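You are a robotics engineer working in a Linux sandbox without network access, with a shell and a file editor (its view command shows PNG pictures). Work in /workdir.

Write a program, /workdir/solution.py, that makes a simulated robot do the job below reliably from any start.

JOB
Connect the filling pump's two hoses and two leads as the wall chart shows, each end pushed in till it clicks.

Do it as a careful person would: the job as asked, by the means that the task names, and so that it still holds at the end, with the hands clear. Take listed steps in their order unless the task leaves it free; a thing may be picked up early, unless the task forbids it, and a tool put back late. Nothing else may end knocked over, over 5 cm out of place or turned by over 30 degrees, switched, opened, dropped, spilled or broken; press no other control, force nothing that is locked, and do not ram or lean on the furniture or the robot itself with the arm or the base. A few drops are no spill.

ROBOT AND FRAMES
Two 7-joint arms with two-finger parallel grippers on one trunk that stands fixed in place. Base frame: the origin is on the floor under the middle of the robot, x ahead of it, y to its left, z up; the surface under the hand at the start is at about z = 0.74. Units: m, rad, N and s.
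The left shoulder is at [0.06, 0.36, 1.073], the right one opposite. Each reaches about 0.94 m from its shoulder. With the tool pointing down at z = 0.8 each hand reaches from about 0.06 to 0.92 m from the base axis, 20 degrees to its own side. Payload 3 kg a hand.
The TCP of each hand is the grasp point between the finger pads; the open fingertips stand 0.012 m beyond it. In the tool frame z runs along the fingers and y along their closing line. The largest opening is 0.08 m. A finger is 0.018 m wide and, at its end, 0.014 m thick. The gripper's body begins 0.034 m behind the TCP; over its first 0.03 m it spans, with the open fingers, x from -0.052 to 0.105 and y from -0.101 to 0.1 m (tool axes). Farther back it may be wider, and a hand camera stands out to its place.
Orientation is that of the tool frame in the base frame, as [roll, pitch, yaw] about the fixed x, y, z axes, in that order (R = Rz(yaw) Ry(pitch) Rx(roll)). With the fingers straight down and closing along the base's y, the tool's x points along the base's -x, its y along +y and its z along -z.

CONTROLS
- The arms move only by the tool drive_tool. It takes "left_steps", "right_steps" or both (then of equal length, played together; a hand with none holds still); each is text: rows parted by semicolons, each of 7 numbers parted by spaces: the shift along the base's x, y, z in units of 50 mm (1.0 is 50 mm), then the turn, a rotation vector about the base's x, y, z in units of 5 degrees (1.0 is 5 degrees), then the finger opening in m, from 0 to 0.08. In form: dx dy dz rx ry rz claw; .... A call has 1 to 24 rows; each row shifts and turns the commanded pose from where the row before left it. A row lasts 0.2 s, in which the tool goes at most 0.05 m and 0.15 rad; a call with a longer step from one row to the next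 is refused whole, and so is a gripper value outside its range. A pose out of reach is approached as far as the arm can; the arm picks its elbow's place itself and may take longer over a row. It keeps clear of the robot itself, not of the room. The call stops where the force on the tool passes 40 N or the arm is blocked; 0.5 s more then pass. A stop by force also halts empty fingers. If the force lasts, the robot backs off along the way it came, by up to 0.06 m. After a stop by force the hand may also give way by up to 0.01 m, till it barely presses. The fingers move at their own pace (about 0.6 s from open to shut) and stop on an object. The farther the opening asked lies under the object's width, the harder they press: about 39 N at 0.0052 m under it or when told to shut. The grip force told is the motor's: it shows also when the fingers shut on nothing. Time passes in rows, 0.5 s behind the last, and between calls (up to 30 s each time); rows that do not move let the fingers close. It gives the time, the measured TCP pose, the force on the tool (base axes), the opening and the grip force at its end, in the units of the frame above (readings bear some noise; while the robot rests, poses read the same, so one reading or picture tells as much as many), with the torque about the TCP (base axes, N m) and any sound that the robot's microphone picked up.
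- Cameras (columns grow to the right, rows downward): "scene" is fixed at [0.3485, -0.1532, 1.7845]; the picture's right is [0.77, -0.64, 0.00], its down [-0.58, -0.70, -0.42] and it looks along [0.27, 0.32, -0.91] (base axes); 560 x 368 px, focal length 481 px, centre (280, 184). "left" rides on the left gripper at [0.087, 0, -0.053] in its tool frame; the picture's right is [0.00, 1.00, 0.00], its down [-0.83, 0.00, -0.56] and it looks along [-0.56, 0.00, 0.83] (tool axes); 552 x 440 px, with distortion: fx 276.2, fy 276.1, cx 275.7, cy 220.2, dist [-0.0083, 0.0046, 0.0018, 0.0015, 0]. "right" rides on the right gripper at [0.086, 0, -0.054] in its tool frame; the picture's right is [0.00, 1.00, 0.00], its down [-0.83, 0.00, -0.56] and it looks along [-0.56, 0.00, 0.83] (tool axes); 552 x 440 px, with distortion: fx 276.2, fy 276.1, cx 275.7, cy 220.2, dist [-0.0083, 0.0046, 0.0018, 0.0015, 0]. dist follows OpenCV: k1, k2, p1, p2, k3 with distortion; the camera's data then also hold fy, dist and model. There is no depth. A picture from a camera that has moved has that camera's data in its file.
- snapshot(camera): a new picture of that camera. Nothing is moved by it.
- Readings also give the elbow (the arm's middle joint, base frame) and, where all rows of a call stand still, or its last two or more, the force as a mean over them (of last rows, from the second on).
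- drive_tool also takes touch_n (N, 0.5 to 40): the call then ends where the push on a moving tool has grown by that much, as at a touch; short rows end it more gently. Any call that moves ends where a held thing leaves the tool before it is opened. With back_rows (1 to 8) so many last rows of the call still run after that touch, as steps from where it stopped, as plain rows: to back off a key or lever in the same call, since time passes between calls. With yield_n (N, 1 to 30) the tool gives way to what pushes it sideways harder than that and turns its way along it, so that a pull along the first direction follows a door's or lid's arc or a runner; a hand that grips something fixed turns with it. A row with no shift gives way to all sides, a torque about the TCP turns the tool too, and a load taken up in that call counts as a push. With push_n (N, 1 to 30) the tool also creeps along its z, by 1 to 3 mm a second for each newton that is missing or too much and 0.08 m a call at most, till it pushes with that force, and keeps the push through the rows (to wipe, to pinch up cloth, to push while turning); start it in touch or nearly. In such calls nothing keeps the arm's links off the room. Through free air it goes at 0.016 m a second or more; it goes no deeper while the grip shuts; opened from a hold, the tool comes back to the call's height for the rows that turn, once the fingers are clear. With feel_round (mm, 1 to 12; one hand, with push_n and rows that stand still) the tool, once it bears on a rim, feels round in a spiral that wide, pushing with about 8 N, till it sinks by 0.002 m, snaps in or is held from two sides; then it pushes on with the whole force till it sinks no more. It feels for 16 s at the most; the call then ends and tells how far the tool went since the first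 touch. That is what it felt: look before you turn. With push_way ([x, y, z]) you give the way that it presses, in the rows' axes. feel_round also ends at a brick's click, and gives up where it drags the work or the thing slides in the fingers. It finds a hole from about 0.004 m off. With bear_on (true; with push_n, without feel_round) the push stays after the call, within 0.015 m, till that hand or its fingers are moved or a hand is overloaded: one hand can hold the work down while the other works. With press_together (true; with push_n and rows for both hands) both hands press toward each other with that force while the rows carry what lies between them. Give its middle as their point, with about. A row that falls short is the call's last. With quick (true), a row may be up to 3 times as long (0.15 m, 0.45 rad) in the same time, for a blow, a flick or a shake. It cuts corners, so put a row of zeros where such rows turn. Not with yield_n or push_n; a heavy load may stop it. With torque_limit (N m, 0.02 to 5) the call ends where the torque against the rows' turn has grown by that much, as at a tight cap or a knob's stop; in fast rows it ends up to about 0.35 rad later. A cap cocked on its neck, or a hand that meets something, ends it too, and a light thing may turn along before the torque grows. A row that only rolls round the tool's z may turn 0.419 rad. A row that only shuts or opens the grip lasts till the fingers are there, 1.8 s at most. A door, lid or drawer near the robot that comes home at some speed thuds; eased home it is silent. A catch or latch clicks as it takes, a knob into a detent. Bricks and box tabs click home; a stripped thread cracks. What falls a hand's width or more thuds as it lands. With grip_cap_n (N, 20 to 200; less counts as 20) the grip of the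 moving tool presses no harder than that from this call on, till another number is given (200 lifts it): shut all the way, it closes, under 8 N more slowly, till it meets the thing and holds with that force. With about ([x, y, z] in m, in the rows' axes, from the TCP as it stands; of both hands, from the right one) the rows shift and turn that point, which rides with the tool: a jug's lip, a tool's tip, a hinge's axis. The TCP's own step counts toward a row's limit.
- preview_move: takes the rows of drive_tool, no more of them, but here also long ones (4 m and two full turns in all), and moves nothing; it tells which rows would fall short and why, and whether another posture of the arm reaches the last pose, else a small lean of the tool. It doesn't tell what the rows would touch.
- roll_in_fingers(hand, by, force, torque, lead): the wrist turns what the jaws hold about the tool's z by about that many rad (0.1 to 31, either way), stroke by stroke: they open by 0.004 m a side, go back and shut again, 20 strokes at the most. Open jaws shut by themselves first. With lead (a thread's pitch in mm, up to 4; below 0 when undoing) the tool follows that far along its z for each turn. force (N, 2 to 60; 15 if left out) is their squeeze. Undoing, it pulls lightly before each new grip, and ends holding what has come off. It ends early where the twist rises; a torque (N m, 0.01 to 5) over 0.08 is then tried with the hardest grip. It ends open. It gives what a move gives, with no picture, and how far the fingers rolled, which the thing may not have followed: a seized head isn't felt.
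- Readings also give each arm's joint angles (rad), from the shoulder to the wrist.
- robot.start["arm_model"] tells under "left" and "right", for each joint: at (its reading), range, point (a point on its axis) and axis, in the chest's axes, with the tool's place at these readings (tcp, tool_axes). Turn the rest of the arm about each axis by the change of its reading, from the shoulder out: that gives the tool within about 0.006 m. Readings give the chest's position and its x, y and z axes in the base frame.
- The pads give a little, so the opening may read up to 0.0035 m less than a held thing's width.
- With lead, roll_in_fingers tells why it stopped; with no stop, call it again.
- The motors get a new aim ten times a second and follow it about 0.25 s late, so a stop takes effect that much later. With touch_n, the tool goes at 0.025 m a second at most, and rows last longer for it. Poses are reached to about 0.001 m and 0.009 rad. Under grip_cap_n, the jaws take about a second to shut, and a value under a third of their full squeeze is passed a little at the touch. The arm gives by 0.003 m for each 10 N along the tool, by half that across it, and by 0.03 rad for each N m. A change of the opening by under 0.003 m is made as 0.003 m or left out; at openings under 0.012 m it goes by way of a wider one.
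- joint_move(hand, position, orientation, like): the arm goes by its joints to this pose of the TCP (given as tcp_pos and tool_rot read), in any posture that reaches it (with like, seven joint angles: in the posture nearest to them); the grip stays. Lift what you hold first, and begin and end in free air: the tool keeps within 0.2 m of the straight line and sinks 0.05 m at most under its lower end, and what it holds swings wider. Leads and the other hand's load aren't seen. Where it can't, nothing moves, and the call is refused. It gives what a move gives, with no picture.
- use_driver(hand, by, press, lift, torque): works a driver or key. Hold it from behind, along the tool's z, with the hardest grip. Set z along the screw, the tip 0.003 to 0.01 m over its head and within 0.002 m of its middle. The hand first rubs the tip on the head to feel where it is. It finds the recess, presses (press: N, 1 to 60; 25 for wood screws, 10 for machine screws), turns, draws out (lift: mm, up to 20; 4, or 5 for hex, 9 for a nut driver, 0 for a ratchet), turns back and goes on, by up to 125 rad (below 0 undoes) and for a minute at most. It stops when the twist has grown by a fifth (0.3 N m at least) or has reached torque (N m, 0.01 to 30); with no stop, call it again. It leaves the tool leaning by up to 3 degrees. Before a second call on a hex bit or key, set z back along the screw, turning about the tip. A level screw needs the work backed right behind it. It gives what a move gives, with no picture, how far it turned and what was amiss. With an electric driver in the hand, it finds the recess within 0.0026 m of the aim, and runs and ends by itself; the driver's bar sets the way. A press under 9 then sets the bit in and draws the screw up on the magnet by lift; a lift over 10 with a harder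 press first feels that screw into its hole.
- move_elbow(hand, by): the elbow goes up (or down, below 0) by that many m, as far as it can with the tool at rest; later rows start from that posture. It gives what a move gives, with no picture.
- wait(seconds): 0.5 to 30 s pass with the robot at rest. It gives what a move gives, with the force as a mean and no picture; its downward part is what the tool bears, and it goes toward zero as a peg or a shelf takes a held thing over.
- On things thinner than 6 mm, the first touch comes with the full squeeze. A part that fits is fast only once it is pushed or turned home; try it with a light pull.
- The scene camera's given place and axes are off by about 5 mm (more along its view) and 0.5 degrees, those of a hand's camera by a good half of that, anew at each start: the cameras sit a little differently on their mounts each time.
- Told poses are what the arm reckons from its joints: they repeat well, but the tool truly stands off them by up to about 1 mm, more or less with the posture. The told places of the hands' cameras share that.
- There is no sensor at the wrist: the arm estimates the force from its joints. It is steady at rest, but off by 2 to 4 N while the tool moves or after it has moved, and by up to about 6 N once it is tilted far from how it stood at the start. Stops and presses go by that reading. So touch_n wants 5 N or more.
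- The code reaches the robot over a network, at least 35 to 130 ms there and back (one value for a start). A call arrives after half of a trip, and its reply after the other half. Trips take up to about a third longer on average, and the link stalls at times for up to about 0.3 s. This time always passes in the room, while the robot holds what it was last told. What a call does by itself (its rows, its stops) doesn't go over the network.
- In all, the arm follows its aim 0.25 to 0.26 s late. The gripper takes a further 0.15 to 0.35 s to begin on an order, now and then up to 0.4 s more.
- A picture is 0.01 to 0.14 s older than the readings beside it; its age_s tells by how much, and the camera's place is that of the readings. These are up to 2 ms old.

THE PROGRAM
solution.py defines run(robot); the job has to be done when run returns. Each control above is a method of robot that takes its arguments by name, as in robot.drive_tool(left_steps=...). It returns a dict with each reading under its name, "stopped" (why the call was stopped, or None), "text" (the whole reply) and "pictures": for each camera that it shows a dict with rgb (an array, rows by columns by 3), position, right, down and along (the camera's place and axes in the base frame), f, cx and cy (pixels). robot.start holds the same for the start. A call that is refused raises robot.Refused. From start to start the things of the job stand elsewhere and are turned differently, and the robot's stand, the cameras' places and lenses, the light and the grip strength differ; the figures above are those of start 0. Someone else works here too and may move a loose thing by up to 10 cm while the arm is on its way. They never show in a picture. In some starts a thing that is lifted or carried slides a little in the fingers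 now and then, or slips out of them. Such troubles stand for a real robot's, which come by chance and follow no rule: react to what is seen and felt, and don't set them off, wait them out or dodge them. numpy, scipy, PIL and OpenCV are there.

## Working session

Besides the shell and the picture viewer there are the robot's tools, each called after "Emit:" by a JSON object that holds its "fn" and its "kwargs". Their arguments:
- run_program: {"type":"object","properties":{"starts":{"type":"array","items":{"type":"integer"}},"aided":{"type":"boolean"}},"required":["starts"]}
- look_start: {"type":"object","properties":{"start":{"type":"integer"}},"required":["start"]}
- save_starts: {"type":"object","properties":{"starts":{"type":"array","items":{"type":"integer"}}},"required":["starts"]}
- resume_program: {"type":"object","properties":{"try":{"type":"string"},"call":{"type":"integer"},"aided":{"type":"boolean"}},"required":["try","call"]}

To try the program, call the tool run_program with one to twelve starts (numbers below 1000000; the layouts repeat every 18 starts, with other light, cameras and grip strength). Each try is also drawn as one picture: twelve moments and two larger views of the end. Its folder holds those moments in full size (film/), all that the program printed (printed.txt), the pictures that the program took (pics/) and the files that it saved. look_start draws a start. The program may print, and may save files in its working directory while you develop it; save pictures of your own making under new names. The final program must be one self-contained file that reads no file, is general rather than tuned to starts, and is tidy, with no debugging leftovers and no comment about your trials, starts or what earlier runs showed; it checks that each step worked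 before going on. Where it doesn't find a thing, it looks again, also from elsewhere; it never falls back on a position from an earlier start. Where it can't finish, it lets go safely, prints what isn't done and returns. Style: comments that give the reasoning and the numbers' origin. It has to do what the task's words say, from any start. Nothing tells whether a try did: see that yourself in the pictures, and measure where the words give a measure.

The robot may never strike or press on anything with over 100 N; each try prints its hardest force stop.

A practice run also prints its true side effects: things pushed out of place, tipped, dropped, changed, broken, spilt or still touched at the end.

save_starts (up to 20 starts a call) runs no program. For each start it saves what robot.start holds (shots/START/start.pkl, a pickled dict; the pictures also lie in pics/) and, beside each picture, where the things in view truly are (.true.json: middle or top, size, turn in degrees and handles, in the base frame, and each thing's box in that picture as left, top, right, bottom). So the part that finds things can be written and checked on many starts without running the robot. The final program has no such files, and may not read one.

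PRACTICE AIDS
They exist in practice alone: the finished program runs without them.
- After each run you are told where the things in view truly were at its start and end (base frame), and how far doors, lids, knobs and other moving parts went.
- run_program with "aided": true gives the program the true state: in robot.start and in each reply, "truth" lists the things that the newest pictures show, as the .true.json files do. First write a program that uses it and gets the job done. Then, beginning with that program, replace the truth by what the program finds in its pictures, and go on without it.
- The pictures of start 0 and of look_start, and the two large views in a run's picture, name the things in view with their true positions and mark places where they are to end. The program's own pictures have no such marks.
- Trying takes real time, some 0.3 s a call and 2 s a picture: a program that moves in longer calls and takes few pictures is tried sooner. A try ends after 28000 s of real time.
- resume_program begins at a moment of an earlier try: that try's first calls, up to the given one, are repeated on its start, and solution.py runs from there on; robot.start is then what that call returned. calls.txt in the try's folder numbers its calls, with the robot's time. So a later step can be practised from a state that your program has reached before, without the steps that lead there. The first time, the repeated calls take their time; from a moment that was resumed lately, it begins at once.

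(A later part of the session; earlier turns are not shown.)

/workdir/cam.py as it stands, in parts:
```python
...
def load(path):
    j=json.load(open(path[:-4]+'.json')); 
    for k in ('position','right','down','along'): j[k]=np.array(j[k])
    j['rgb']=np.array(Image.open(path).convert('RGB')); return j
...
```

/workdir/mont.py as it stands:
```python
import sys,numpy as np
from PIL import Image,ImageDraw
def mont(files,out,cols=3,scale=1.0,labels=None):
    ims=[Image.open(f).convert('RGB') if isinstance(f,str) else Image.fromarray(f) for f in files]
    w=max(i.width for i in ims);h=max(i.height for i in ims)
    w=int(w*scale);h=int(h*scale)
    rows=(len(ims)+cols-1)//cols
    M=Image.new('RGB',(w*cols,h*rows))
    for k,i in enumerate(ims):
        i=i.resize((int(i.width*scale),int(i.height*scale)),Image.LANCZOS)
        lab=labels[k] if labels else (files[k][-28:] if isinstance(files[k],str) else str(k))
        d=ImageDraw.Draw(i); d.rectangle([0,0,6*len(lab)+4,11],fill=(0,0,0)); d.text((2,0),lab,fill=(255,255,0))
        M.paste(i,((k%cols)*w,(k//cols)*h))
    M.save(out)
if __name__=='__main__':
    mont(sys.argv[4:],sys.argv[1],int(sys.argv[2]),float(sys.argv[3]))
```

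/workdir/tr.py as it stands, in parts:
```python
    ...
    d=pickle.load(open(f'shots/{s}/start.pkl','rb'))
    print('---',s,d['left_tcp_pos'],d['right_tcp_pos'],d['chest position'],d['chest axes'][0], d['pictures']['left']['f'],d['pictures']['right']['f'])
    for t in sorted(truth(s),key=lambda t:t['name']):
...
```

View /workdir/v/a.png

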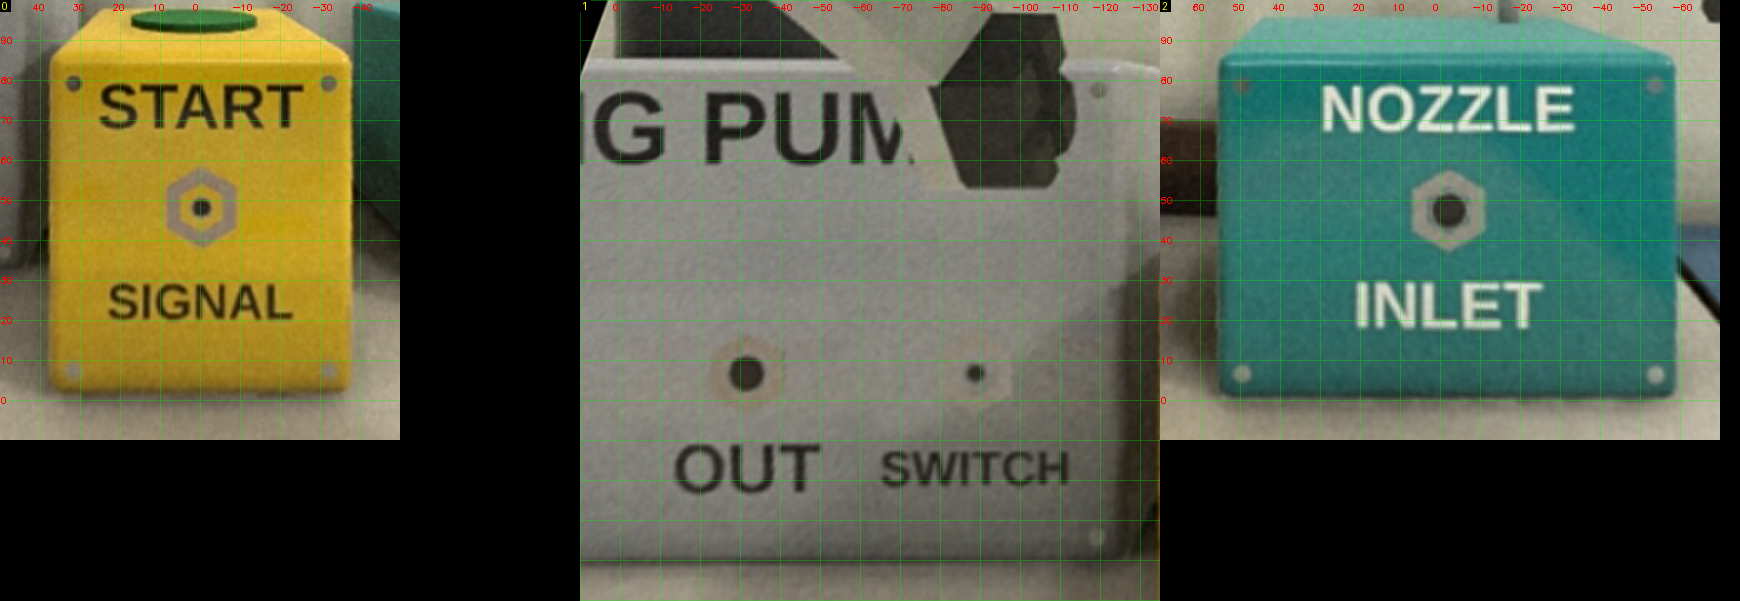

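```bash
cd /workdir; cat > kin.py <<'E'
import numpy as np, pickle
from scipy.spatial.transform import Rotation as Rot
R0=np.diag([-1.,1,-1])
def ori(yaw,tilt,roll=0,flip=False):
    R=Rot.from_euler('z',yaw,degrees=True)*Rot.from_euler('x',roll,degrees=True)*Rot.from_euler('y',-tilt,degrees=True)
    return R.as_matrix()@(R0@np.diag([-1.,-1,1]) if flip else R0)
def rod(a,t):
    K=np.array([[0,-a[2],a[1]],[a[2],0,-a[0]],[-a[1],a[0],0]]); return np.eye(3)+np.sin(t)*K+(1-np.cos(t))*K@K
class Arm:
    def __init__(s,st,h):
        m=st['arm_model'][h]; c=np.array(st['chest position']); s.q0=np.array(m['at']); s.rng=np.array(m['range'])
        s.pt=np.array(m['point'])+c; s.ax=np.array(m['axis']); s.ax/=np.linalg.norm(s.ax,axis=1)[:,None]
        s.tcp=np.array(m['tcp'])+c; s.R=np.array(m['tool_axes']).T
    def fk(s,q):
        R=np.eye(3);t=np.zeros(3);P=[];A=[]
        for i in range(7):
            P.append(R@s.pt[i]+t);A.append(R@s.ax[i])
            Q=rod(s.ax[i],q[i]-s.q0[i]); t=t+R@(s.pt[i]-Q@s.pt[i]); R=R@Q
        p=R@s.tcp+t;P=np.array(P);A=np.array(A)
        return p,R@s.R,np.vstack([np.cross(A,p-P).T,A.T]),P
    def ik(s,p,R,q,fix=None,it=60):
        q=np.array(q,float)
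        for _ in range(it):
            pp,RR,J,P=s.fk(q); e=np.r_[p-pp,Rot.from_matrix(R@RR.T).as_rotvec()]
            if np.linalg.norm(e)<1e-4: return q
            if fix is not None: J=J.copy();J[:,fix]=0
            dq=J.T@np.linalg.solve(J@J.T+1e-4*np.eye(6),e); q=np.clip(q+dq*min(1,.3/abs(dq).max()),s.rng[:,0],s.rng[:,1])
if __name__=='__main__':
    np.set_printoptions(precision=2,suppress=True,linewidth=150)
    st=pickle.load(open('shots/17/start.pkl','rb'))
    a=Arm(st,'right'); print(a.fk(np.array([0.339, 0.457, 0.077, 2.103, -1.541, 0.257, 1.864]))[:2])
    for h,p,yaw in [('right',[.69,-.22,.796],0),('right',[.69,.02,.796],0),('left',[.69,.44,.796],0),('left',[.69,.19,.796],0),('right',[.55,-.2,.756],-90),('right',[.6,.05,.756],-90),('left',[.55,.45,.756],90),('left',[.55,.2,.756],90),('left',[.55,-.1,.756],-90)]:
        a=Arm(st,h); print(h,p,yaw)
        for q3 in (-1.2,-.9,-.6,-.3,0,.3,.6,.9,1.2):
            q=a.ik(np.array(p),ori(yaw,30),[-q3*.7+.3,.6,q3,2.1,0,.8,np.radians(yaw)*(1 if h=='left' else -1)],fix=2)
            if q is not None:
                _,_,J,P=a.fk(q); print('   ',q,'elbow',P[3],'wrist',P[4],'sv %.3f'%np.linalg.svd(J)[1][-1])
E
python3 kin.py
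```

```text
(array([ 0.61, -0.08,  0.86]), array([[-0.82,  0.  ,  0.57],
       [ 0.  ,  1.  ,  0.  ],
       [-0.57,  0.  , -0.82]]))
right [0.69, -0.22, 0.796] 0
    [ 1.43  1.42 -1.2   1.97  1.94  0.74 -0.74] elbow [ 0.18 -0.06  1.09] wrist [ 0.53 -0.16  0.94] sv 0.197
    [ 1.2   1.05 -0.9   1.94  1.74  0.38 -0.87] elbow [ 0.23 -0.11  1.19] wrist [ 0.54 -0.15  0.95] sv 0.142
    [ 0.95  0.86 -0.6   1.93  1.57  0.14 -0.91] elbow [ 0.26 -0.16  1.23] wrist [ 0.54 -0.15  0.95] sv 0.090
    [ 0.49  0.7  -0.3   2.12 -0.26 -0.16  0.57] elbow [ 0.3  -0.26  1.26] wrist [ 0.52 -0.27  0.94] sv 0.163
    [ 0.1   0.69  0.    1.93 -1.47  0.05  1.56] elbow [ 0.32 -0.33  1.27] wrist [ 0.59 -0.31  0.97] sv 0.069
    [-0.17  0.71  0.3   1.93 -1.61  0.2   1.57] elbow [ 0.33 -0.38  1.26] wrist [ 0.59 -0.31  0.98] sv 0.101
    [-0.43  0.8   0.6   1.94 -1.73  0.37  1.54] elbow [ 0.33 -0.43  1.24] wrist [ 0.58 -0.31  0.97] sv 0.139
    [-0.68  0.98  0.9   1.96 -1.86  0.59  1.46] elbow [ 0.33 -0.49  1.21] wrist [ 0.58 -0.31  0.97] sv 0.180
    [-0.91  1.33  1.2   1.99 -2.05  0.93  1.31] elbow [ 0.31 -0.56  1.12] wrist [ 0.57 -0.31  0.96] sv 0.205
right [0.69, 0.02, 0.796] 0
    [ 1.54  1.5  -1.2   1.59  1.53  0.68 -0.05] elbow [ 0.15 -0.05  1.07] wrist [0.51 0.02 0.93] sv 0.158
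    [ 1.37  1.21 -0.9   1.62  1.14  0.4   0.04] elbow [ 0.18 -0.06  1.14] wrist [0.51 0.02 0.93] sv 0.149
    [ 1.14  1.   -0.6   1.69  0.52  0.2   0.38] elbow [ 0.23 -0.11  1.19] wrist [ 0.52 -0.01  0.93] sv 0.161
    [ 0.8   0.87 -0.3   1.7  -0.44  0.19  1.07] elbow [ 0.28 -0.17  1.22] wrist [ 0.55 -0.06  0.95] sv 0.150
    [ 0.52  0.84  0.    1.64 -0.94  0.31  1.37] elbow [ 0.31 -0.22  1.22] wrist [ 0.57 -0.07  0.97] sv 0.140
    [ 0.28  0.88  0.3   1.61 -1.23  0.46  1.5 ] elbow [ 0.34 -0.26  1.21] wrist [ 0.58 -0.07  0.97] sv 0.148
    [ 0.05  0.97  0.6   1.6  -1.47  0.63  1.55] elbow [ 0.36 -0.3   1.2 ] wrist [ 0.58 -0.07  0.97] sv 0.156
    [-0.15  1.13  0.9   1.6  -1.7   0.83  1.54] elbow [ 0.37 -0.34  1.16] wrist [ 0.58 -0.07  0.97] sv 0.162
    [-0.31  1.4   1.2   1.62 -1.97  1.08  1.48] elbow [ 0.38 -0.38  1.1 ] wrist [ 0.58 -0.07  0.97] sv 0.168
left [0.69, 0.44, 0.796] 0
    [ 1.05  1.34 -1.2   2.03  2.06  0.88 -1.22] elbow [0.28 0.13 1.12] wrist [0.56 0.36 0.96] sv 0.207
    [ 0.81  0.97 -0.9   1.99  1.88  0.54 -1.39] elbow [0.31 0.2  1.21] wrist [0.57 0.35 0.97] sv 0.172
    [ 0.55  0.79 -0.6   1.96  1.77  0.31 -1.48] elbow [0.32 0.26 1.25] wrist [0.58 0.35 0.97] sv 0.126
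    [ 0.28  0.71 -0.3   1.95  1.68  0.14 -1.54] elbow [0.32 0.31 1.26] wrist [0.58 0.35 0.97] sv 0.087
    [-0.25  0.68  0.    2.11 -0.69 -0.2   0.46] elbow [0.31 0.43 1.27] wrist [0.52 0.48 0.94] sv 0.108
    [-0.58  0.74  0.3   1.94 -1.59  0.    1.18] elbow [0.3  0.49 1.25] wrist [0.56 0.52 0.96] sv 0.054
    [-0.85  0.83  0.6   1.95 -1.7   0.18  1.14] elbow [0.28 0.54 1.24] wrist [0.55 0.52 0.96] sv 0.095
    [-1.11  1.01  0.9   1.97 -1.82  0.42  1.05] elbow [0.25 0.6  1.2 ] wrist [0.55 0.52 0.95] sv 0.148
    [-1.34  1.39  1.2   2.01 -2.    0.77  0.89] elbow [0.21 0.65 1.1 ] wrist [0.54 0.51 0.95] sv 0.202
left [0.69, 0.19, 0.796] 0
    [ 1.46  1.43 -1.2   1.94  1.91  0.73 -0.66] elbow [0.17 0.05 1.09] wrist [0.53 0.14 0.94] sv 0.193
    [ 1.24  1.07 -0.9   1.91  1.68  0.37 -0.77] elbow [0.22 0.1  1.18] wrist [0.53 0.13 0.94] sv 0.140
    [ 0.99  0.88 -0.6   1.91  1.48  0.13 -0.77] elbow [0.26 0.15 1.22] wrist [0.53 0.13 0.94] sv 0.091
    [ 0.57  0.71 -0.3   2.1  -0.01 -0.14  0.41] elbow [0.3  0.24 1.26] wrist [0.52 0.22 0.93] sv 0.184
    [ 0.15  0.69  0.    1.92 -1.41  0.08  1.54] elbow [0.32 0.32 1.26] wrist [0.58 0.28 0.97] sv 0.078
    [-0.11  0.72  0.3   1.91 -1.57  0.23  1.57] elbow [0.33 0.37 1.26] wrist [0.59 0.28 0.98] sv 0.109
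    [-0.37  0.81  0.6   1.91 -1.7   0.4   1.55] elbow [0.33 0.42 1.24] wrist [0.59 0.28 0.97] sv 0.145
    [-0.62  0.98  0.9   1.93 -1.84  0.62  1.49] elbow [0.33 0.48 1.21] wrist [0.58 0.28 0.97] sv 0.182
    [-0.84  1.33  1.2   1.97 -2.05  0.95  1.35] elbow [0.33 0.54 1.12] wrist [0.57 0.28 0.97] sv 0.203
right [0.55, -0.2, 0.756] -90
    [ 1.68  1.46 -1.2   2.05  1.08  1.06  1.45] elbow [ 0.1  -0.04  1.08] wrist [ 0.46 -0.09  0.93] sv 0.207
    [ 1.39  0.97 -0.9   2.12  0.46  0.71  1.81] elbow [ 0.17 -0.09  1.21] wrist [ 0.46 -0.11  0.95] sv 0.194
right [0.6, 0.05, 0.756] -90
    [ 1.4   1.53 -1.2   1.15  0.87  1.44  1.98] elbow [ 0.19 -0.06  1.06] wrist [0.52 0.12 0.95] sv 0.103
left [0.55, 0.45, 0.756] 90
    [ 1.4   1.63 -1.2   2.23  1.45  0.94  0.86] elbow [0.19 0.06 1.02] wrist [0.48 0.3  0.91] sv 0.222
    [ 1.03  0.97 -0.9   2.32  0.65  0.35  1.26] elbow [0.27 0.15 1.21] wrist [0.47 0.32 0.92] sv 0.196
left [0.55, 0.2, 0.756] 90
    [ 1.68  1.46 -1.2   2.05  1.08  1.06  1.45] elbow [0.1  0.04 1.08] wrist [0.46 0.09 0.93] sv 0.207
    [ 1.39  0.97 -0.9   2.12  0.46  0.71  1.81] elbow [0.17 0.09 1.21] wrist [0.46 0.11 0.95] sv 0.194
left [0.55, -0.1, 0.756] -90
    [ 1.68  1.43 -1.2   1.8   2.05  1.27 -1.84] elbow [0.1  0.04 1.09] wrist [ 0.47 -0.02  0.95] sv 0.189
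    [ 1.48  1.11 -0.9   1.77  1.78  0.97 -1.94] elbow [0.15 0.06 1.17] wrist [ 0.47 -0.02  0.95] sv 0.183
    [ 1.25  0.93 -0.6   1.76  1.58  0.75 -1.96] elbow [0.2  0.09 1.21] wrist [ 0.47 -0.03  0.95] sv 0.178
    [ 1.01  0.84 -0.3   1.77  1.38  0.57 -1.94] elbow [0.23 0.13 1.23] wrist [ 0.47 -0.02  0.95] sv 0.169
    [ 0.75  0.8   0.    1.79  1.16  0.41 -1.87] elbow [0.27 0.17 1.23] wrist [ 0.47 -0.02  0.95] sv 0.154
    [ 0.48  0.83  0.3   1.83  0.82  0.26 -1.7 ] elbow [0.3  0.21 1.23] wrist [ 0.46 -0.01  0.94] sv 0.148
    [ 0.12  0.95  0.6   1.89 -0.06  0.15 -1.07] elbow [0.35 0.28 1.2 ] wrist [0.47 0.04 0.91] sv 0.180
    [-0.2   1.24  0.9   1.8  -1.07  0.36 -0.4 ] elbow [0.38 0.36 1.13] wrist [0.52 0.07 0.89] sv 0.162
    [-0.4   1.6   1.2   1.76 -1.53  0.7  -0.27] elbow [0.38 0.41 1.04] wrist [0.53 0.08 0.89] sv 0.176
```

```bash
cd /workdir; cat > dev.py <<'E'
import numpy as np, time, json, os
from scipy.spatial.transform import Rotation as Rot
from kin import *
np.set_printoptions(precision=4,suppress=True,linewidth=170)
class B:
    def __init__(s,robot):
        s.r=robot; s.st=dict(robot.start); s.g={h:min(.08,robot.start[h+'_finger_gap']) for h in ('left','right')}
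        import pickle; st0=pickle.load(open('/workdir/shots/17/start.pkl','rb'))
        s.arm={h:Arm(st0,h) for h in ('left','right')}; s.T={}; s.upd(robot.start)
    def upd(s,r):
        s.st.update(r)
        if 'truth' in r:
            names={t['name'] for t in r['truth']}
            for n in names: s.T[n]=[t for t in r['truth'] if t['name']==n]
        return r
    def pose(s,h): return np.array(s.st[h+'_tcp_pos']),Rot.from_euler('xyz',s.st[h+'_tool_rot']).as_matrix()
    def rep(s,h,tag,p=None,R=None):
        q,Rq=s.pose(h)
        extra=[l for l in s.st['text'].split('\n') if not l.startswith(('left_','right_','time','chest','left joints','right joints'))]
        print(tag,h,'t',s.st['time'],'p',q,'' if p is None else 'err %s %s'%(np.round((q-p)*1e3,1),np.round(Rot.from_matrix(Rq@R.T).as_rotvec(degrees=True),1)),'F',s.st[h+'_ft_force'],'gap',s.st[h+'_finger_gap'],s.st[h+'_gripper_force'],'q',np.round(s.st[h+'_joint angles'],2),s.st['stopped'] or '',extra or '')
    def go(s,h,p,R,g=None,v=.045,w=.14,hold=0,**kw):
        p0,Ra=s.pose(h); d=np.array(p)-p0; wv=Rot.from_matrix(R@Ra.T).as_rotvec()
        if g is not None: s.g[h]=g
        n=int(max(1,np.ceil(np.linalg.norm(d)/v),np.ceil(np.linalg.norm(wv)/w)))
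        row=' '.join('%.5f'%x for x in [*(d/n/.05),*(np.degrees(wv)/n/5),s.g[h]])
        rows=[row]*n+['0 0 0 0 0 0 %.4f'%s.g[h]]*hold
        for i in range(0,len(rows),24):
            s.upd(s.r.drive_tool(**{h+'_steps':';'.join(rows[i:i+24])},**kw))
        s.rep(h,'go',np.array(p),R)
    def step(s,h,d,n=1,g=None,hold=0,**kw):
        if g is not None: s.g[h]=g
        row=' '.join('%.5f'%x for x in [*(np.array(d)/n/.05),0,0,0,s.g[h]])
        s.upd(s.r.drive_tool(**{h+'_steps':';'.join([row]*n+['0 0 0 0 0 0 %.4f'%s.g[h]]*hold)},**kw)); s.rep(h,'step')
    def jm(s,h,p,R,q3,q5=0,q7=0):
        q=s.arm[h].ik(np.array(p),R,[-q3*.7+.3,.6,q3,2.1,q5,.8,q7],fix=2)
        print('like',q)
        s.upd(s.r.joint_move(hand=h,position=list(map(float,p)),orientation=list(map(float,Rot.from_matrix(R).as_euler('xyz'))),like=list(map(float,q)))); s.rep(h,'jm',np.array(p),R)
    def snap(s,c):
        r=s.r.snapshot(camera=c); 
        if 'truth' in r: s.upd({'truth':r['truth']})
        return r['pictures'][c]
    def plug(s,col,side):
        n=col+(' coupling' if col in('red','blue') else ' plug'); c=col+(' hose' if col in('red','blue') else ' lead')
        P=sorted((np.array(t['centre']) for t in s.T[n]),key=lambda p:-p[1]*side)[0]
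        E=min((np.array(e) for e in s.T[c][0]['corners']),key=lambda e:np.linalg.norm(e-P))
        a=P-E; a[2]=0; return P,a/np.linalg.norm(a)
    def sock(s,name,off=0):
        t=s.T[name][0]; a=np.radians(t['yaw']+90); n=np.array([np.cos(a),np.sin(a),0]); l=np.array([-n[1],n[0],0])
        p=np.array(t['centre'])-.055*n+off*l; p[2]=.788; return p,n
def yawof(a): return np.degrees(np.arctan2(a[1],a[0]))
E
cat > solution.py <<'E'
import sys; sys.path.insert(0,'/workdir')
from dev import *
def run(robot):
    b=B(robot); h='right'; Z=np.array([0,0,1.])
    P,a=b.plug('red',-1); print(P,a)
    S,n=b.sock('nozzle stand',-.002); print(S,n)
    b.jm('left',[.45,.45,1.1],ori(0,0),0)
    R=ori(yawof(a),30)
    G=P+a*(.023-.016-.025); G[2]=.7565
    b.jm(h,G+.1*Z,R,-1.0,.5,1.6)
    b.step(h,[0,0,0],3,g=.035)
    b.snap(h)
    b.go(h,G+.03*Z,R); b.snap(h)
    b.go(h,G,R,v=.01); b.snap(h)
    b.step(h,[0,0,0],4,g=0); b.snap(h)
    b.go(h,G+.05*Z,R,v=.02); b.snap(h)
    R=ori(yawof(n),30)
    H=S-n*.025+Z*.008
    b.go(h,H-n*.08,R,v=.02,w=.1); b.snap(h)
    b.jm('left',[.64,-.0,.92],ori(-90,20),-.3,1,-1.8); b.snap('left')
    b.go(h,H-n*.022,R,v=.02); b.snap(h); b.snap('left'); b.snap('scene')
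    for i in range(14):
        b.step(h,n*.002,1,hold=2)
    b.snap(h); b.snap('left'); b.snap('scene')
    print(b.T['nozzle stand'],b.T['red coupling'])
E
```

```text
(no output)
```

Emit:
{"fn": "run_program", "kwargs": {"starts": [17], "aided": true}}

```text
start 17: the program ran to its end; ended at 36 s after 37 calls; force stops 0; side effects: delivery hose b is still touched; picture: runs/004_start17/film.png
truly, at the start (base frame, m): blue hose middle [0.482, 0.12, 0.744]; blue coupling middle [0.497, 0.403, 0.748], turned -166.0 degrees; blue coupling middle [0.467, -0.162, 0.748], turned -124.0 degrees; red hose middle [0.533, 0.06, 0.744]; red coupling middle [0.543, 0.343, 0.748], turned -153.0 degrees; red coupling middle [0.524, -0.223, 0.748], turned -19.0 degrees; black lead middle [0.602, 0.283, 0.743]; black plug middle [0.556, 0.467, 0.746], turned 56.0 degrees; black plug middle [0.649, 0.099, 0.746], turned 43.0 degrees; yellow lead middle [0.596, 0.07, 0.743]; yellow plug middle [0.587, 0.262, 0.746], turned 28.0 degrees; yellow plug middle [0.587, -0.122, 0.746], turned 77.0 degrees; yellow switch box middle [0.717, -0.08, 0.787], turned -88.0 degrees; power unit middle [0.728, 0.294, 0.785], turned -85.0 degrees; white supply can middle [0.742, 0.438, 0.838], turned -83.0 degrees; nozzle stand middle [0.759, -0.223, 0.853], turned -84.0 degrees
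truly, at the end (base frame, m): blue hose middle [0.482, 0.12, 0.744]; blue coupling middle [0.467, -0.162, 0.748], turned -122.0 degrees; red hose middle [0.544, -0.056, 0.754]; red coupling middle [0.704, -0.23, 0.789], turned -5.0 degrees; yellow lead middle [0.596, 0.07, 0.743]; yellow plug middle [0.587, -0.122, 0.746], turned 77.0 degrees; nozzle stand middle [0.77, -0.223, 0.853], turned -84.0 degrees; yellow switch box middle [0.717, -0.08, 0.787], turned -88.0 degrees; filling pump middle [0.776, 0.105, 0.817], turned -90.0 degrees; yellow cloth middle [0.529, -0.498, 0.758], its own corners [[0.488, -0.56, 0.743], [0.463, -0.434, 0.764], [0.56, -0.522, 0.782], [0.589, -0.623, 0.742]], 27% lying open
  
like [ 0.7739  0.5333 -0.3     1.7862  0.6721  0.7749 -1.5176]
jm left t 18.0 p [ 0.6401 -0.0001  0.9202] err [ 0.1 -0.1  0.2] [0.2 0.3 0. ] F [0.5, 1.2, -0.9] gap 0.08 0.0 q [ 0.73  0.53 -0.25  1.78  0.64  0.77 -1.49]  
go right t 19.3 p [ 0.6577 -0.2352  0.7958] err [-0.1  0.5 -0.2] [-0.1  0.4  0.2] F [-1.0, -0.3, 0.1] gap 0.0158 27.8 q [ 0.42  0.65 -0.31  2.22 -0.53 -0.25  0.67]  
step right t 20.6 p [ 0.6597 -0.2357  0.796 ]  F [-1.0, -0.5, 0.3] gap 0.0158 27.9 q [ 0.42  0.65 -0.3   2.21 -0.53 -0.25  0.67]  
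step right t 21.8 p [ 0.6615 -0.2355  0.7957]  F [0.6, 0.8, 0.3] gap 0.0158 28.0 q [ 0.41  0.65 -0.3   2.2  -0.54 -0.24  0.67]  
step right t 22.9 p [ 0.6625 -0.2344  0.7959]  F [-2.8, 1.3, 1.9] gap 0.0158 27.5 q [ 0.41  0.65 -0.29  2.2  -0.54 -0.24  0.66]  
step right t 24.1 p [ 0.6646 -0.2341  0.7969]  F [-3.5, 2.7, 3.2] gap 0.0158 28.3 q [ 0.4   0.65 -0.29  2.19 -0.54 -0.24  0.66]  
step right t 25.2 p [ 0.6647 -0.2341  0.797 ]  F [-8.4, 3.1, 4.4] gap 0.0158 28.0 q [ 0.4   0.65 -0.28  2.19 -0.54 -0.23  0.66]  
step right t 26.4 p [ 0.6697 -0.2335  0.797 ]  F [-2.8, 3.3, 2.3] gap 0.0158 27.7 q [ 0.39  0.66 -0.27  2.17 -0.54 -0.22  0.66]  
step right t 27.5 p [ 0.6712 -0.2334  0.797 ]  F [-4.1, 3.9, 1.7] gap 0.0158 27.8 q [ 0.38  0.66 -0.27  2.17 -0.54 -0.23  0.66]  
step right t 28.7 p [ 0.6717 -0.2332  0.7968]  F [-7.5, 2.4, 2.4] gap 0.0158 27.6 q [ 0.38  0.66 -0.27  2.17 -0.54 -0.22  0.66]  
step right t 29.9 p [ 0.6722 -0.2331  0.7968]  F [-9.3, 2.3, 3.0] gap 0.0158 27.8 q [ 0.38  0.66 -0.26  2.16 -0.55 -0.22  0.66]  
step right t 31.0 p [ 0.6743 -0.2331  0.7967]  F [-9.3, 1.0, 3.7] gap 0.0158 27.9 q [ 0.37  0.66 -0.26  2.16 -0.55 -0.22  0.66]  
step right t 32.2 p [ 0.6762 -0.2336  0.7965]  F [-10.3, 2.6, 2.7] gap 0.0158 28.0 q [ 0.36  0.66 -0.25  2.15 -0.55 -0.21  0.66]  
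step right t 33.4 p [ 0.6811 -0.2331  0.796 ]  F [-2.8, 1.0, 0.3] gap 0.0158 28.1 q [ 0.35  0.67 -0.24  2.13 -0.55 -0.2   0.66]  
step right t 34.5 p [ 0.6823 -0.233   0.7962]  F [-5.0, 0.7, 0.1] gap 0.0158 27.3 q [ 0.34  0.67 -0.23  2.13 -0.55 -0.19  0.65]  
step right t 35.6 p [ 0.6846 -0.233   0.7962]  F [-6.1, 1.9, -0.5] gap 0.0158 27.6 q [ 0.34  0.68 -0.22  2.12 -0.55 -0.19  0.65]  
[{'name': 'nozzle stand', 'centre': [0.77, -0.223, 0.853], 'size': [0.12, 0.11, 0.226], 'yaw': -84.0, 'tilt': 0, 'foot_top_z': [0.74, 0.966]}] [{'name': 'red coupling', 'centre': [0.704, -0.23, 0.789], 'size': [0.017, 0.017, 0.046], 'yaw': -5.0, 'tilt': 92, 'foot_top_z': [0.78, 0.799]}]
```

```bash
cd /workdir; R=runs/004_start17; head -14 $R/printed.txt | cut -c1-250; ls $R/pics/*.png; python3 mont.py v/a.png 4 0.85 $(ls $R/pics/*.png | tail -n +4)
```

```text
[ 0.524 -0.223  0.748] [-0.04   -0.9992  0.    ]
[ 0.7045 -0.2307  0.788 ] [0.9945 0.1045 0.    ]
like [-0.2273 -0.4749  0.      2.4746  0.0001  1.1417 -0.2272]
jm left t 1.4 p [0.45   0.4502 1.1002] err [0.  0.2 0.2] [-0.1 -0.   0.1] F [-0.3, 0.4, -1.4] gap 0.08 0.1 q [-0.22 -0.48 -0.01  2.48 -0.    1.14 -0.22]  
like [ 1.4605  0.5851 -1.      2.2641  0.0463  0.8147  2.0511]
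jm right t 4.2 p [ 0.525  -0.2051  0.8565] err [ 0.3 -0.1  0. ] [ 0.1  0.1 -0.1] F [-0.6, 1.9, -1.5] gap 0.08 0.1 q [ 1.47  0.6  -1.01  2.26  0.07  0.82  2.04]  
step right t 6.0 p [ 0.5251 -0.205   0.8564]  F [-0.6, 2.1, -1.7] gap 0.0348 0.0 q [ 1.47  0.6  -1.01  2.26  0.07  0.82  2.04]  
go right t 7.0 p [ 0.5242 -0.2054  0.7863] err [-0.5 -0.4 -0.2] [ 0.   0.2 -0.2] F [-2.0, 2.0, -1.3] gap 0.0348 0.0 q [ 1.45  0.84 -0.94  2.22  0.36  0.73  1.89]  
go right t 8.2 p [ 0.5254 -0.2056  0.7566] err [ 0.7 -0.6  0.1] [-0.1 -0.3  0.4] F [-0.9, 2.3, -1.5] gap 0.0348 0.1 q [ 1.44  0.94 -0.91  2.2   0.46  0.69  1.84]  
step right t 10.1 p [ 0.5251 -0.2053  0.7567]  F [-0.9, 2.4, -1.4] gap 0.0159 28.2 q [ 1.44  0.94 -0.91  2.2   0.46  0.69  1.84]  
go right t 11.3 p [ 0.5248 -0.2043  0.8065] err [0.1 0.7 0. ] [-0.1  0.2 -0. ] F [-1.0, 2.1, -2.5] gap 0.0159 28.2 q [ 1.52  0.85 -1.02  2.23  0.39  0.78  1.85]  
go right t 15.5 p [ 0.6002 -0.2425  0.7963] err [ 0.1 -0.8  0.3] [ 0.2 -0.2 -0.2] F [-0.9, 2.8, -0.8] gap 0.0158 27.8 q [ 0.61  0.6  -0.47  2.42 -0.46 -0.39  0.65]  
like [ 0.7739  0.5333 -0.3     1.7862  0.6721  0.7749 -1.5176]
jm left t 18.0 p [ 0.6401 -0.0001  0.9202] err [ 0.1 -0.1  0.2] [0.2 0.3 0. ] F [0.5, 1.2, -0.9] gap 0.08 0.0 q [ 0.73  0.53 -0.25  1.78  0.64  0.77 -1.49]  
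runs/004_start17/pics/000_left.png
runs/004_start17/pics/000_right.png
runs/004_start17/pics/000_scene.png
runs/004_start17/pics/005_right.png
runs/004_start17/pics/007_right.png
runs/004_start17/pics/009_right.png
runs/004_start17/pics/011_right.png
runs/004_start17/pics/014_right.png
runs/004_start17/pics/016_right.png
runs/004_start17/pics/019_left.png
runs/004_start17/pics/021_right.png
runs/004_start17/pics/022_left.png
runs/004_start17/pics/023_scene.png
runs/004_start17/pics/040_right.png
runs/004_start17/pics/041_left.png
runs/004_start17/pics/042_scene.png
```

View /workdir/v/a.png

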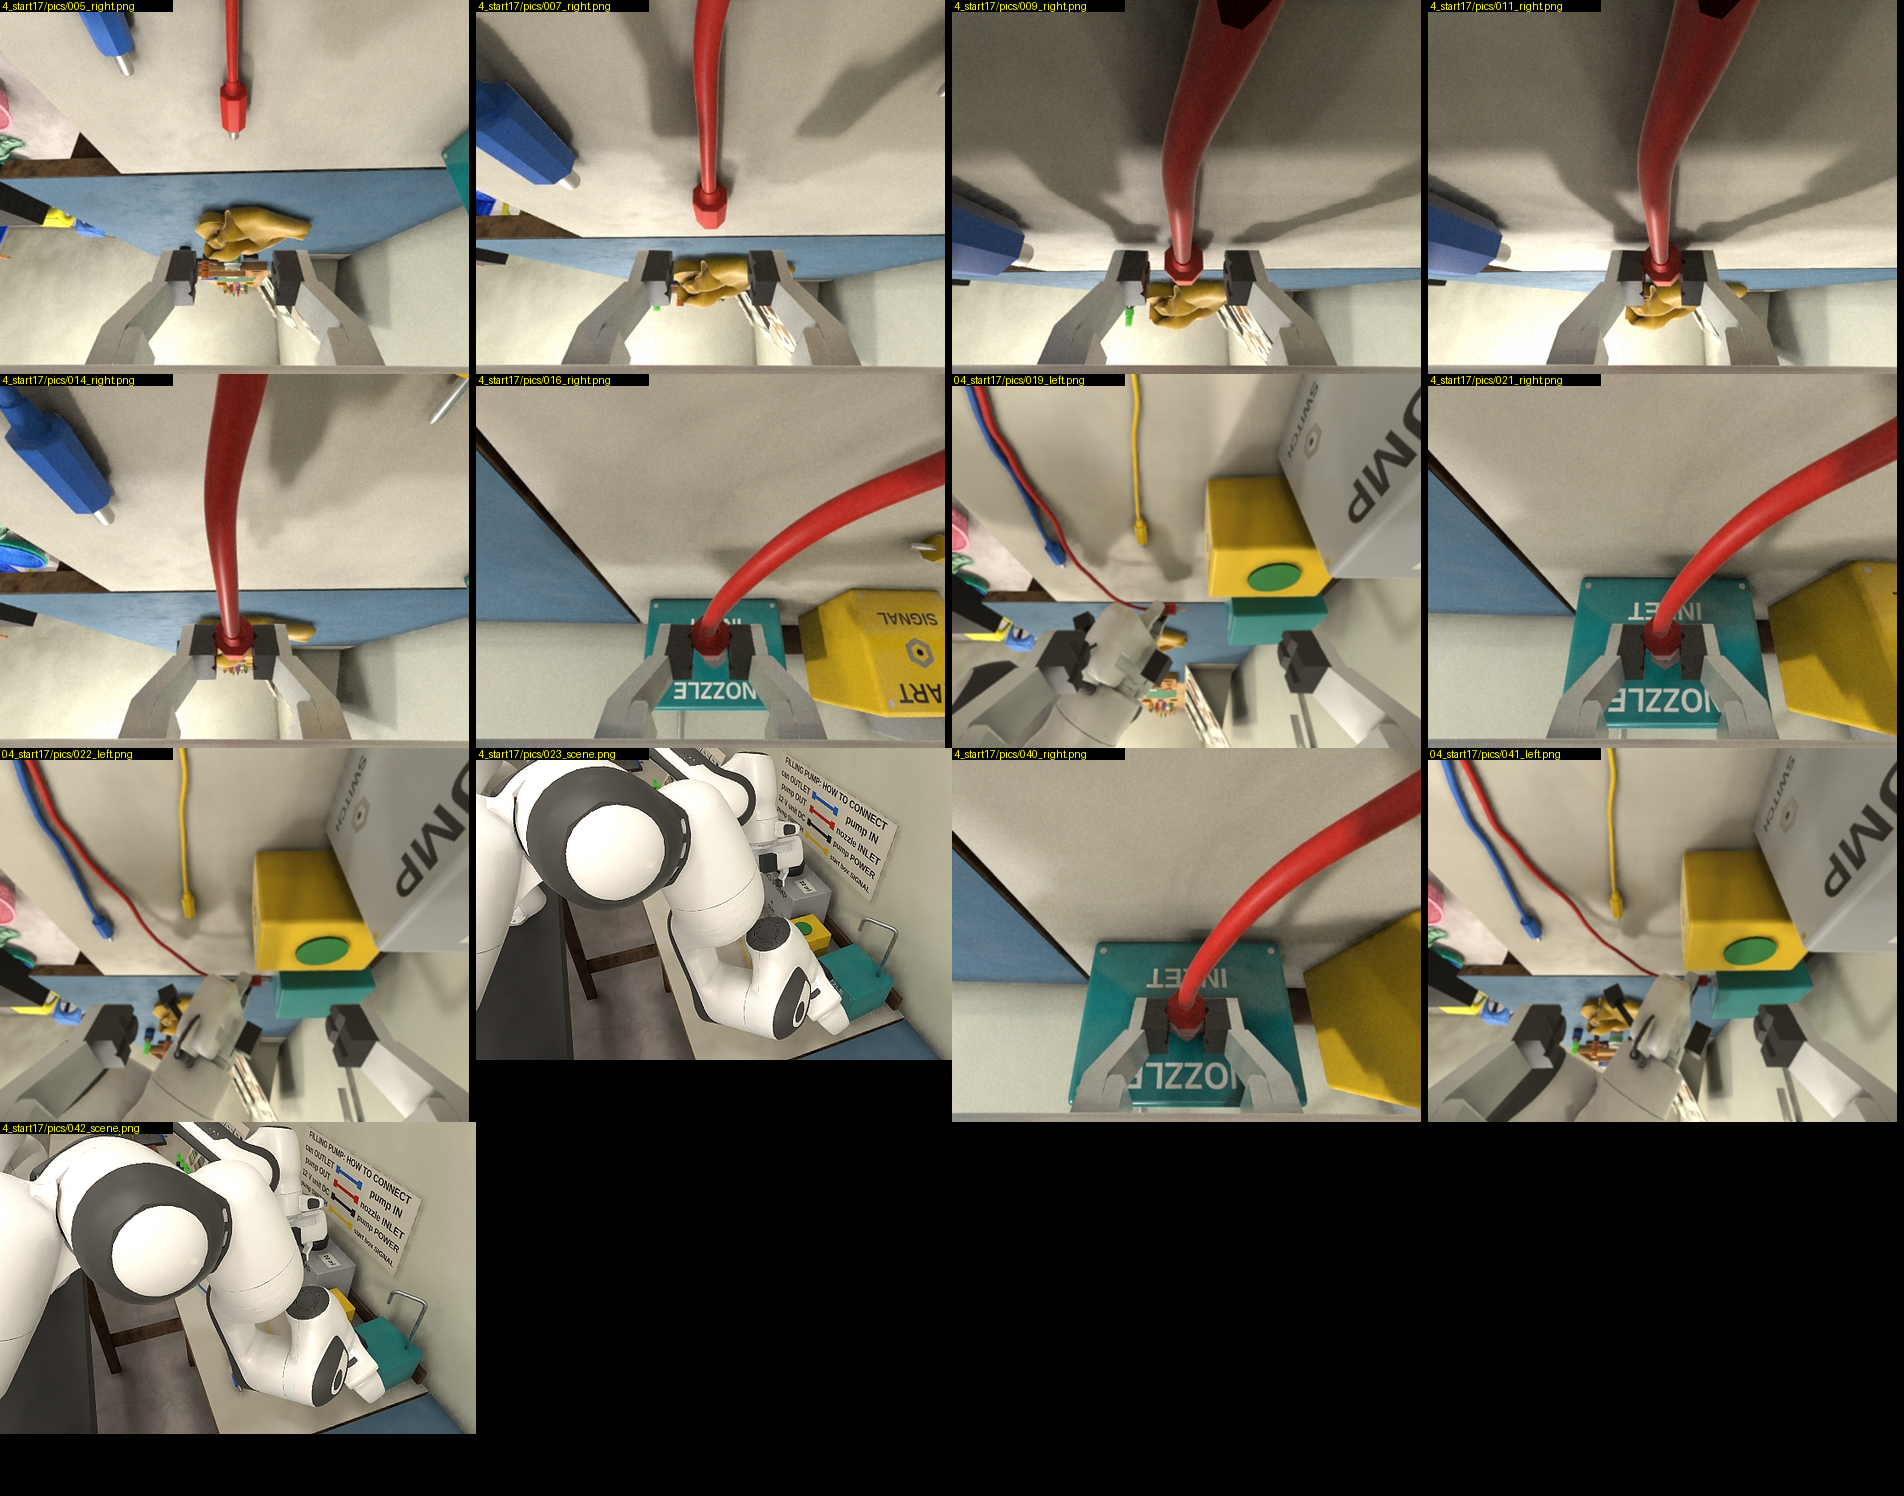

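```bash
cd /workdir; cat > t1.py <<'E'
from kin import *
np.set_printoptions(precision=2,suppress=True,linewidth=150)
st=pickle.load(open('shots/17/start.pkl','rb'))
def follow(a,q,q2,n=60,W=np.ones(7),lam=1e-4):
    p0,R0_,_,_=a.fk(np.array(q)); p1,R1,_,_=a.fk(np.array(q2)); w=Rot.from_matrix(R1@R0_.T).as_rotvec()
    for i in range(1,n+1):
        q=a.ik(p0+(p1-p0)*i/n,Rot.from_rotvec(w*i/n).as_matrix()@R0_,q)
        if q is None: print('fail at',i);return
    print(q,'\n',np.array(q2))
a=Arm(st,'right')
follow(a,[1.52,0.85,-1.02,2.23,0.39,0.78,1.85],[0.61,0.6,-0.47,2.42,-0.46,-0.39,0.65])
follow(a,[1.47,0.6,-1.01,2.26,0.07,0.82,2.04],[1.44,0.94,-0.91,2.2,0.46,0.69,1.84])
follow(a,[-0.014, -0.227, 0.346, 2.365, 0.099, 0.993, 0.271],[0.339, 0.457, 0.077, 2.103, -1.541, 0.257, 1.864])
follow(a,[0.372, 0.25, 0.079, 1.557, -0.019, 1.337, 0.452],[0.635, -0.363, -0.117, 2.403, 1.122, 0.88, -1.73])
follow(a,[0.613, -0.403, -0.105, 2.311, 1.028, 0.953, -1.581],[-0.014, -0.227, 0.346, 2.365, 0.099, 0.993, 0.271])
E
python3 t1.py
cat >> dev.py <<'E'
def postures(a,p,R):
    out=[]
    for q3 in (-1.3,-1.1,-.9,-.6,-.3,0,.3,.6,.9):
        for q5,q7 in ((0,0),(1.3,-1.5),(-1.3,1.5),(0,1.8),(0,-2.5)):
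            q=a.ik(np.array(p),R,[-q3*.7+.3,.6,q3,2.1,q5,.7,q7],fix=2,it=30)
            if q is not None and not any(abs(q-o).max()<.05 for o in out): out.append(q)
    return out
def margin(a,q): return np.minimum(q-a.rng[:,0],a.rng[:,1]-q).min()
def follow(a,q,poses):
    m=9
    p0,Ra,_,_=a.fk(q)
    for p1,R1 in poses:
        w=Rot.from_matrix(R1@Ra.T).as_rotvec(); n=int(max(np.linalg.norm(w)/.1,np.linalg.norm(p1-p0)/.03))+1
        for i in range(1,n+1):
            q2=a.ik(p0+(p1-p0)*i/n,Rot.from_rotvec(w*i/n).as_matrix()@Ra,q,it=15)
            if q2 is None or abs(q2-q).max()>.5: return -1,q
            q=q2; m=min(m,margin(a,q))
        p0,Ra=p1,R1
    return m,q
def jmq(s,h,p,R,q):
    s.upd(s.r.joint_move(hand=h,position=list(map(float,p)),orientation=list(map(float,Rot.from_matrix(R).as_euler('xyz'))),like=list(map(float,q)))); s.rep(h,'jm',np.array(p),R)
B.jmq=jmq
E
cat > solution.py <<'E'
import sys; sys.path.insert(0,'/workdir')
from dev import *
Z=np.array([0,0,1.])
GEO={'red':(.046,.016,.017),'blue':(.046,.016,.017),'black':(.04,.012,.013),'yellow':(.044,.015,.013)}
def park(b,h):
    s=1 if h=='left' else -1
    p,R=b.pose(h)
    if p[2]<.95: b.go(h,[min(p[0],.6),p[1],.98],R)
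    b.jm(h,[.4,.45*s,1.1],ori(0,0),0)
def one(b,col,side,dev,off,h):
    print('=====',col,side,dev)
    b.snap('scene');b.snap('left');b.snap('right')
    L,pin,d=GEO[col]
    P,a=b.plug(col,side); S,n=b.sock(dev,off)
    R=ori(yawof(a),30); G=P+a*(L/2-pin-.025); G[2]=.7560
    R2=ori(yawof(n),30); H=S-n*.025+Z*(G[2]-.74-d/2)
    A=b.arm[h]
    c=[(follow(A,q,[(G,R),(G+.07*Z,R),(H-.08*n+.02*Z,R2),(H,R2)]),q) for q in postures(A,G+.1*Z,R)]
    (m,qe),q=max(c,key=lambda c:min(c[0][0],.3)-.02*abs(c[1][2])); print('margin',m,qe)
    b.jmq(h,G+.1*Z,R,q)
    b.go(h,G+.03*Z,R,g=.03); b.go(h,G,R,v=.01); b.step(h,[0,0,0],4,g=0)
    b.go(h,G+.07*Z,R,v=.02)
    b.go(h,H-n*.08+.02*Z,R2,v=.02,w=.1); b.snap(h)
    b.go(h,H-n*(pin+.004),R2,v=.02); b.snap(h)
    b.step(h,[0,0,0],2,push_n=8,push_way=list(map(float,n)),feel_round=4)
    b.snap(h); print(b.T[dev][0]['centre'],b.plug(col,side)[0])
    for i in range(20):
        b.step(h,n*.005,3,hold=2,touch_n=25)
        if 'click' in b.st['text'] or b.st['stopped'] or -np.dot(b.st[h+'_ft_force'],n)>25: break
    b.snap(h); print(b.T[dev][0]['centre'],b.T[dev][0]['yaw'],[(t['centre'],t['tilt']) for k in b.T if col in k and 'hose' not in k and 'lead' not in k and 'box' not in k and 'cloth' not in k for t in b.T[k]])
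    b.step(h,[0,0,0],3,g=.03)
    b.step(h,.04*Z-.01*n,3); b.snap(h)
    park(b,h)
def run(robot):
    b=B(robot)
    b.go('right',[.5,-.05,1.1],ori(0,0));b.snap('right');b.go('left',[.5,.35,1.1],ori(0,0));b.snap('left')
    park(b,'left');park(b,'right')
    one(b,'black',1,'power unit',0,'left')
    one(b,'black',-1,'filling pump',.087,'left')
    one(b,'yellow',-1,'yellow switch box',0,'right')
    one(b,'yellow',1,'filling pump',-.087,'left')
    one(b,'red',-1,'nozzle stand',-.002,'right')
    one(b,'red',1,'filling pump',-.029,'left')
    one(b,'blue',1,'white supply can',0,'left')
    one(b,'blue',-1,'filling pump',.029,'left')
E
```

```text
[ 0.62  0.6  -0.49  2.42 -0.49 -0.39  0.68] 
 [ 0.61  0.6  -0.47  2.42 -0.46 -0.39  0.65]
[ 1.3   0.81 -0.79  2.22  0.19  0.64  2.02] 
 [ 1.44  0.94 -0.91  2.2   0.46  0.69  1.84]
[ 0.34  0.46  0.07  2.1  -1.54  0.26  1.86] 
 [ 0.34  0.46  0.08  2.1  -1.54  0.26  1.86]
[ 0.65 -0.36 -0.13  2.4   1.12  0.88 -1.73] 
 [ 0.64 -0.36 -0.12  2.4   1.12  0.88 -1.73]
[-0.02 -0.23  0.35  2.36  0.1   0.99  0.27] 
 [-0.01 -0.23  0.35  2.37  0.1   0.99  0.27]
```

Emit:
{"fn": "run_program", "kwargs": {"starts": [17], "aided": true}}

```text
start 17: the program ran to its end; ended at 329 s after 200 calls; force stops 6, the hardest at 56 N; side effects: pump can tipped; suction hose a on the floor; suction hose b on the floor; pump can was pushed out of place; picture: runs/005_start17/film.png
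truly, at the start (base frame, m): blue hose middle [0.482, 0.12, 0.744]; blue coupling middle [0.497, 0.403, 0.748], turned -166.0 degrees; blue coupling middle [0.467, -0.162, 0.748], turned -124.0 degrees; red hose middle [0.533, 0.06, 0.744]; red coupling middle [0.543, 0.343, 0.748], turned -153.0 degrees; red coupling middle [0.524, -0.223, 0.748], turned -19.0 degrees; black lead middle [0.602, 0.283, 0.743]; black plug middle [0.556, 0.467, 0.746], turned 56.0 degrees; black plug middle [0.649, 0.099, 0.746], turned 43.0 degrees; yellow lead middle [0.596, 0.07, 0.743]; yellow plug middle [0.587, 0.262, 0.746], turned 28.0 degrees; yellow plug middle [0.587, -0.122, 0.746], turned 77.0 degrees; yellow switch box middle [0.717, -0.08, 0.787], turned -88.0 degrees; power unit middle [0.728, 0.294, 0.785], turned -85.0 degrees; white supply can middle [0.742, 0.438, 0.838], turned -83.0 degrees; nozzle stand middle [0.759, -0.223, 0.853], turned -84.0 degrees
truly, at the end (base frame, m): blue hose middle [0.414, 0.468, 1.024]; red hose middle [0.574, -0.091, 0.763]; red coupling middle [0.715, 0.027, 0.79], turned -170.0 degrees; red coupling middle [0.708, -0.22, 0.789], turned -15.0 degrees; black lead middle [0.622, 0.129, 0.763]; black plug middle [0.728, 0.197, 0.79], turned -10.0 degrees; black plug middle [0.686, 0.036, 0.746], turned 80.0 degrees; yellow lead middle [0.571, -0.052, 0.744]; yellow plug middle [0.694, 0.022, 0.746], turned 80.0 degrees; yellow plug middle [0.602, -0.21, 0.746], turned 41.0 degrees; yellow cloth middle [0.529, -0.498, 0.758], its own corners [[0.488, -0.56, 0.743], [0.463, -0.434, 0.764], [0.56, -0.522, 0.782], [0.589, -0.623, 0.742]], 27% lying open; white supply can middle [0.663, 0.33, 0.815], turned -123.0 degrees;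 tester spray middle [0.376, -0.702, 0.779], turned -90.0 degrees; white tester jar middle [0.496, -0.732, 0.766], turned -90.0 degrees
 1.09  0.7  -0.52  2.12  1.27 -0.04 -0.52]  ['stops so far: 6, the hardest at 56 N']
go left t 309.7 p [0.6758 0.1333 0.7965] err [-1.2 -0.7  1. ] [ 0.1 -0.3 -0.3] F [-5.1, 0.3, -0.2] gap 0.0 21.6 q [ 1.    0.85 -0.51  1.94  1.21  0.04 -0.48]  ['stops so far: 6, the hardest at 56 N']
step left t 313.1 p [0.6871 0.1358 0.7949]  F [-6.1, 0.2, 0.1] gap 0.0 21.4 q [ 1.04  0.9  -0.57  1.9   1.18  0.05 -0.36] stopped in row 2 (left hand): it sank and bears again, or is held from two sides; the commanded pose is now the measured one ['the left tool went since the first touch: [0.0088, 0.002, -0.0013]', 'stops so far: 6, the hardest at 56 N', 'stopped in row 2 (left hand): it sank and bears again, or is held from two sides; the commanded pose is now the measured one']
[0.777, 0.057, 0.817] [0.641 0.232 0.792]
step left t 314.7 p [0.6906 0.1353 0.7945]  F [-10.6, -2.3, -0.4] gap 0.0 22.2 q [ 1.05  0.92 -0.58  1.89  1.18  0.06 -0.33]  ['stops so far: 6, the hardest at 56 N']
step left t 316.3 p [0.6942 0.1348 0.7944]  F [-16.4, -2.8, 0.2] gap 0.0 22.2 q [ 1.06  0.93 -0.61  1.88  1.16  0.07 -0.3 ]  ['stops so far: 6, the hardest at 56 N']
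step left t 317.8 p [0.6991 0.135  0.7947]  F [-17.7, -3.6, -1.0] gap 0.0 21.8 q [ 1.07  0.95 -0.62  1.87  1.15  0.08 -0.28]  ['stops so far: 6, the hardest at 56 N']
step left t 319.4 p [0.7018 0.1343 0.7945]  F [-24.3, -0.1, -0.3] gap 0.0 22.0 q [ 1.04  0.95 -0.6   1.86  1.16  0.06 -0.31]  ['stops so far: 6, the hardest at 56 N']
step left t 320.9 p [0.7032 0.1344 0.7944]  F [-37.1, 0.8, 1.2] gap 0.0 22.6 q [ 1.03  0.95 -0.58  1.85  1.18  0.03 -0.33]  ['stops so far: 6, the hardest at 56 N']
[0.777, 0.057, 0.817] -90.0 [([0.641, 0.232, 0.792], 85)]
step left t 322.6 p [0.7043 0.1338 0.7956]  F [-32.2, 3.2, -0.5] gap 0.0298 0.0 q [ 1.01  0.94 -0.56  1.84  1.19  0.02 -0.36]  ['stops so far: 6, the hardest at 56 N']
step left t 323.7 p [0.703  0.1351 0.8337]  F [-3.6, 0.1, -3.1] gap 0.0301 0.3 q [ 1.1   0.86 -0.68  1.91  1.08  0.14 -0.27]  ['stops so far: 6, the hardest at 56 N']
go left t 325.1 p [0.6012 0.1354 0.9797] err [ 1.2  0.3 -0.3] [-0.2  0.3 -0.4] F [0.0, 2.0, -5.2] gap 0.0303 0.7 q [ 1.81  0.56 -1.32  2.33  0.82  0.29 -0.05]  ['stops so far: 6, the hardest at 56 N']
like [-0.2592 -0.641   0.      2.5988  0.0001  1.1837 -0.2592]
jm left t 329.3 p [0.3997 0.4501 1.0995] err [-0.3  0.1 -0.5] [-0.1 -0.2 -0. ] F [1.0, 0.7, 0.2] gap 0.03 0.1 q [-0.25 -0.64 -0.01  2.6  -0.    1.18 -0.26]  ['stops so far: 6, the hardest at 56 N']
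```

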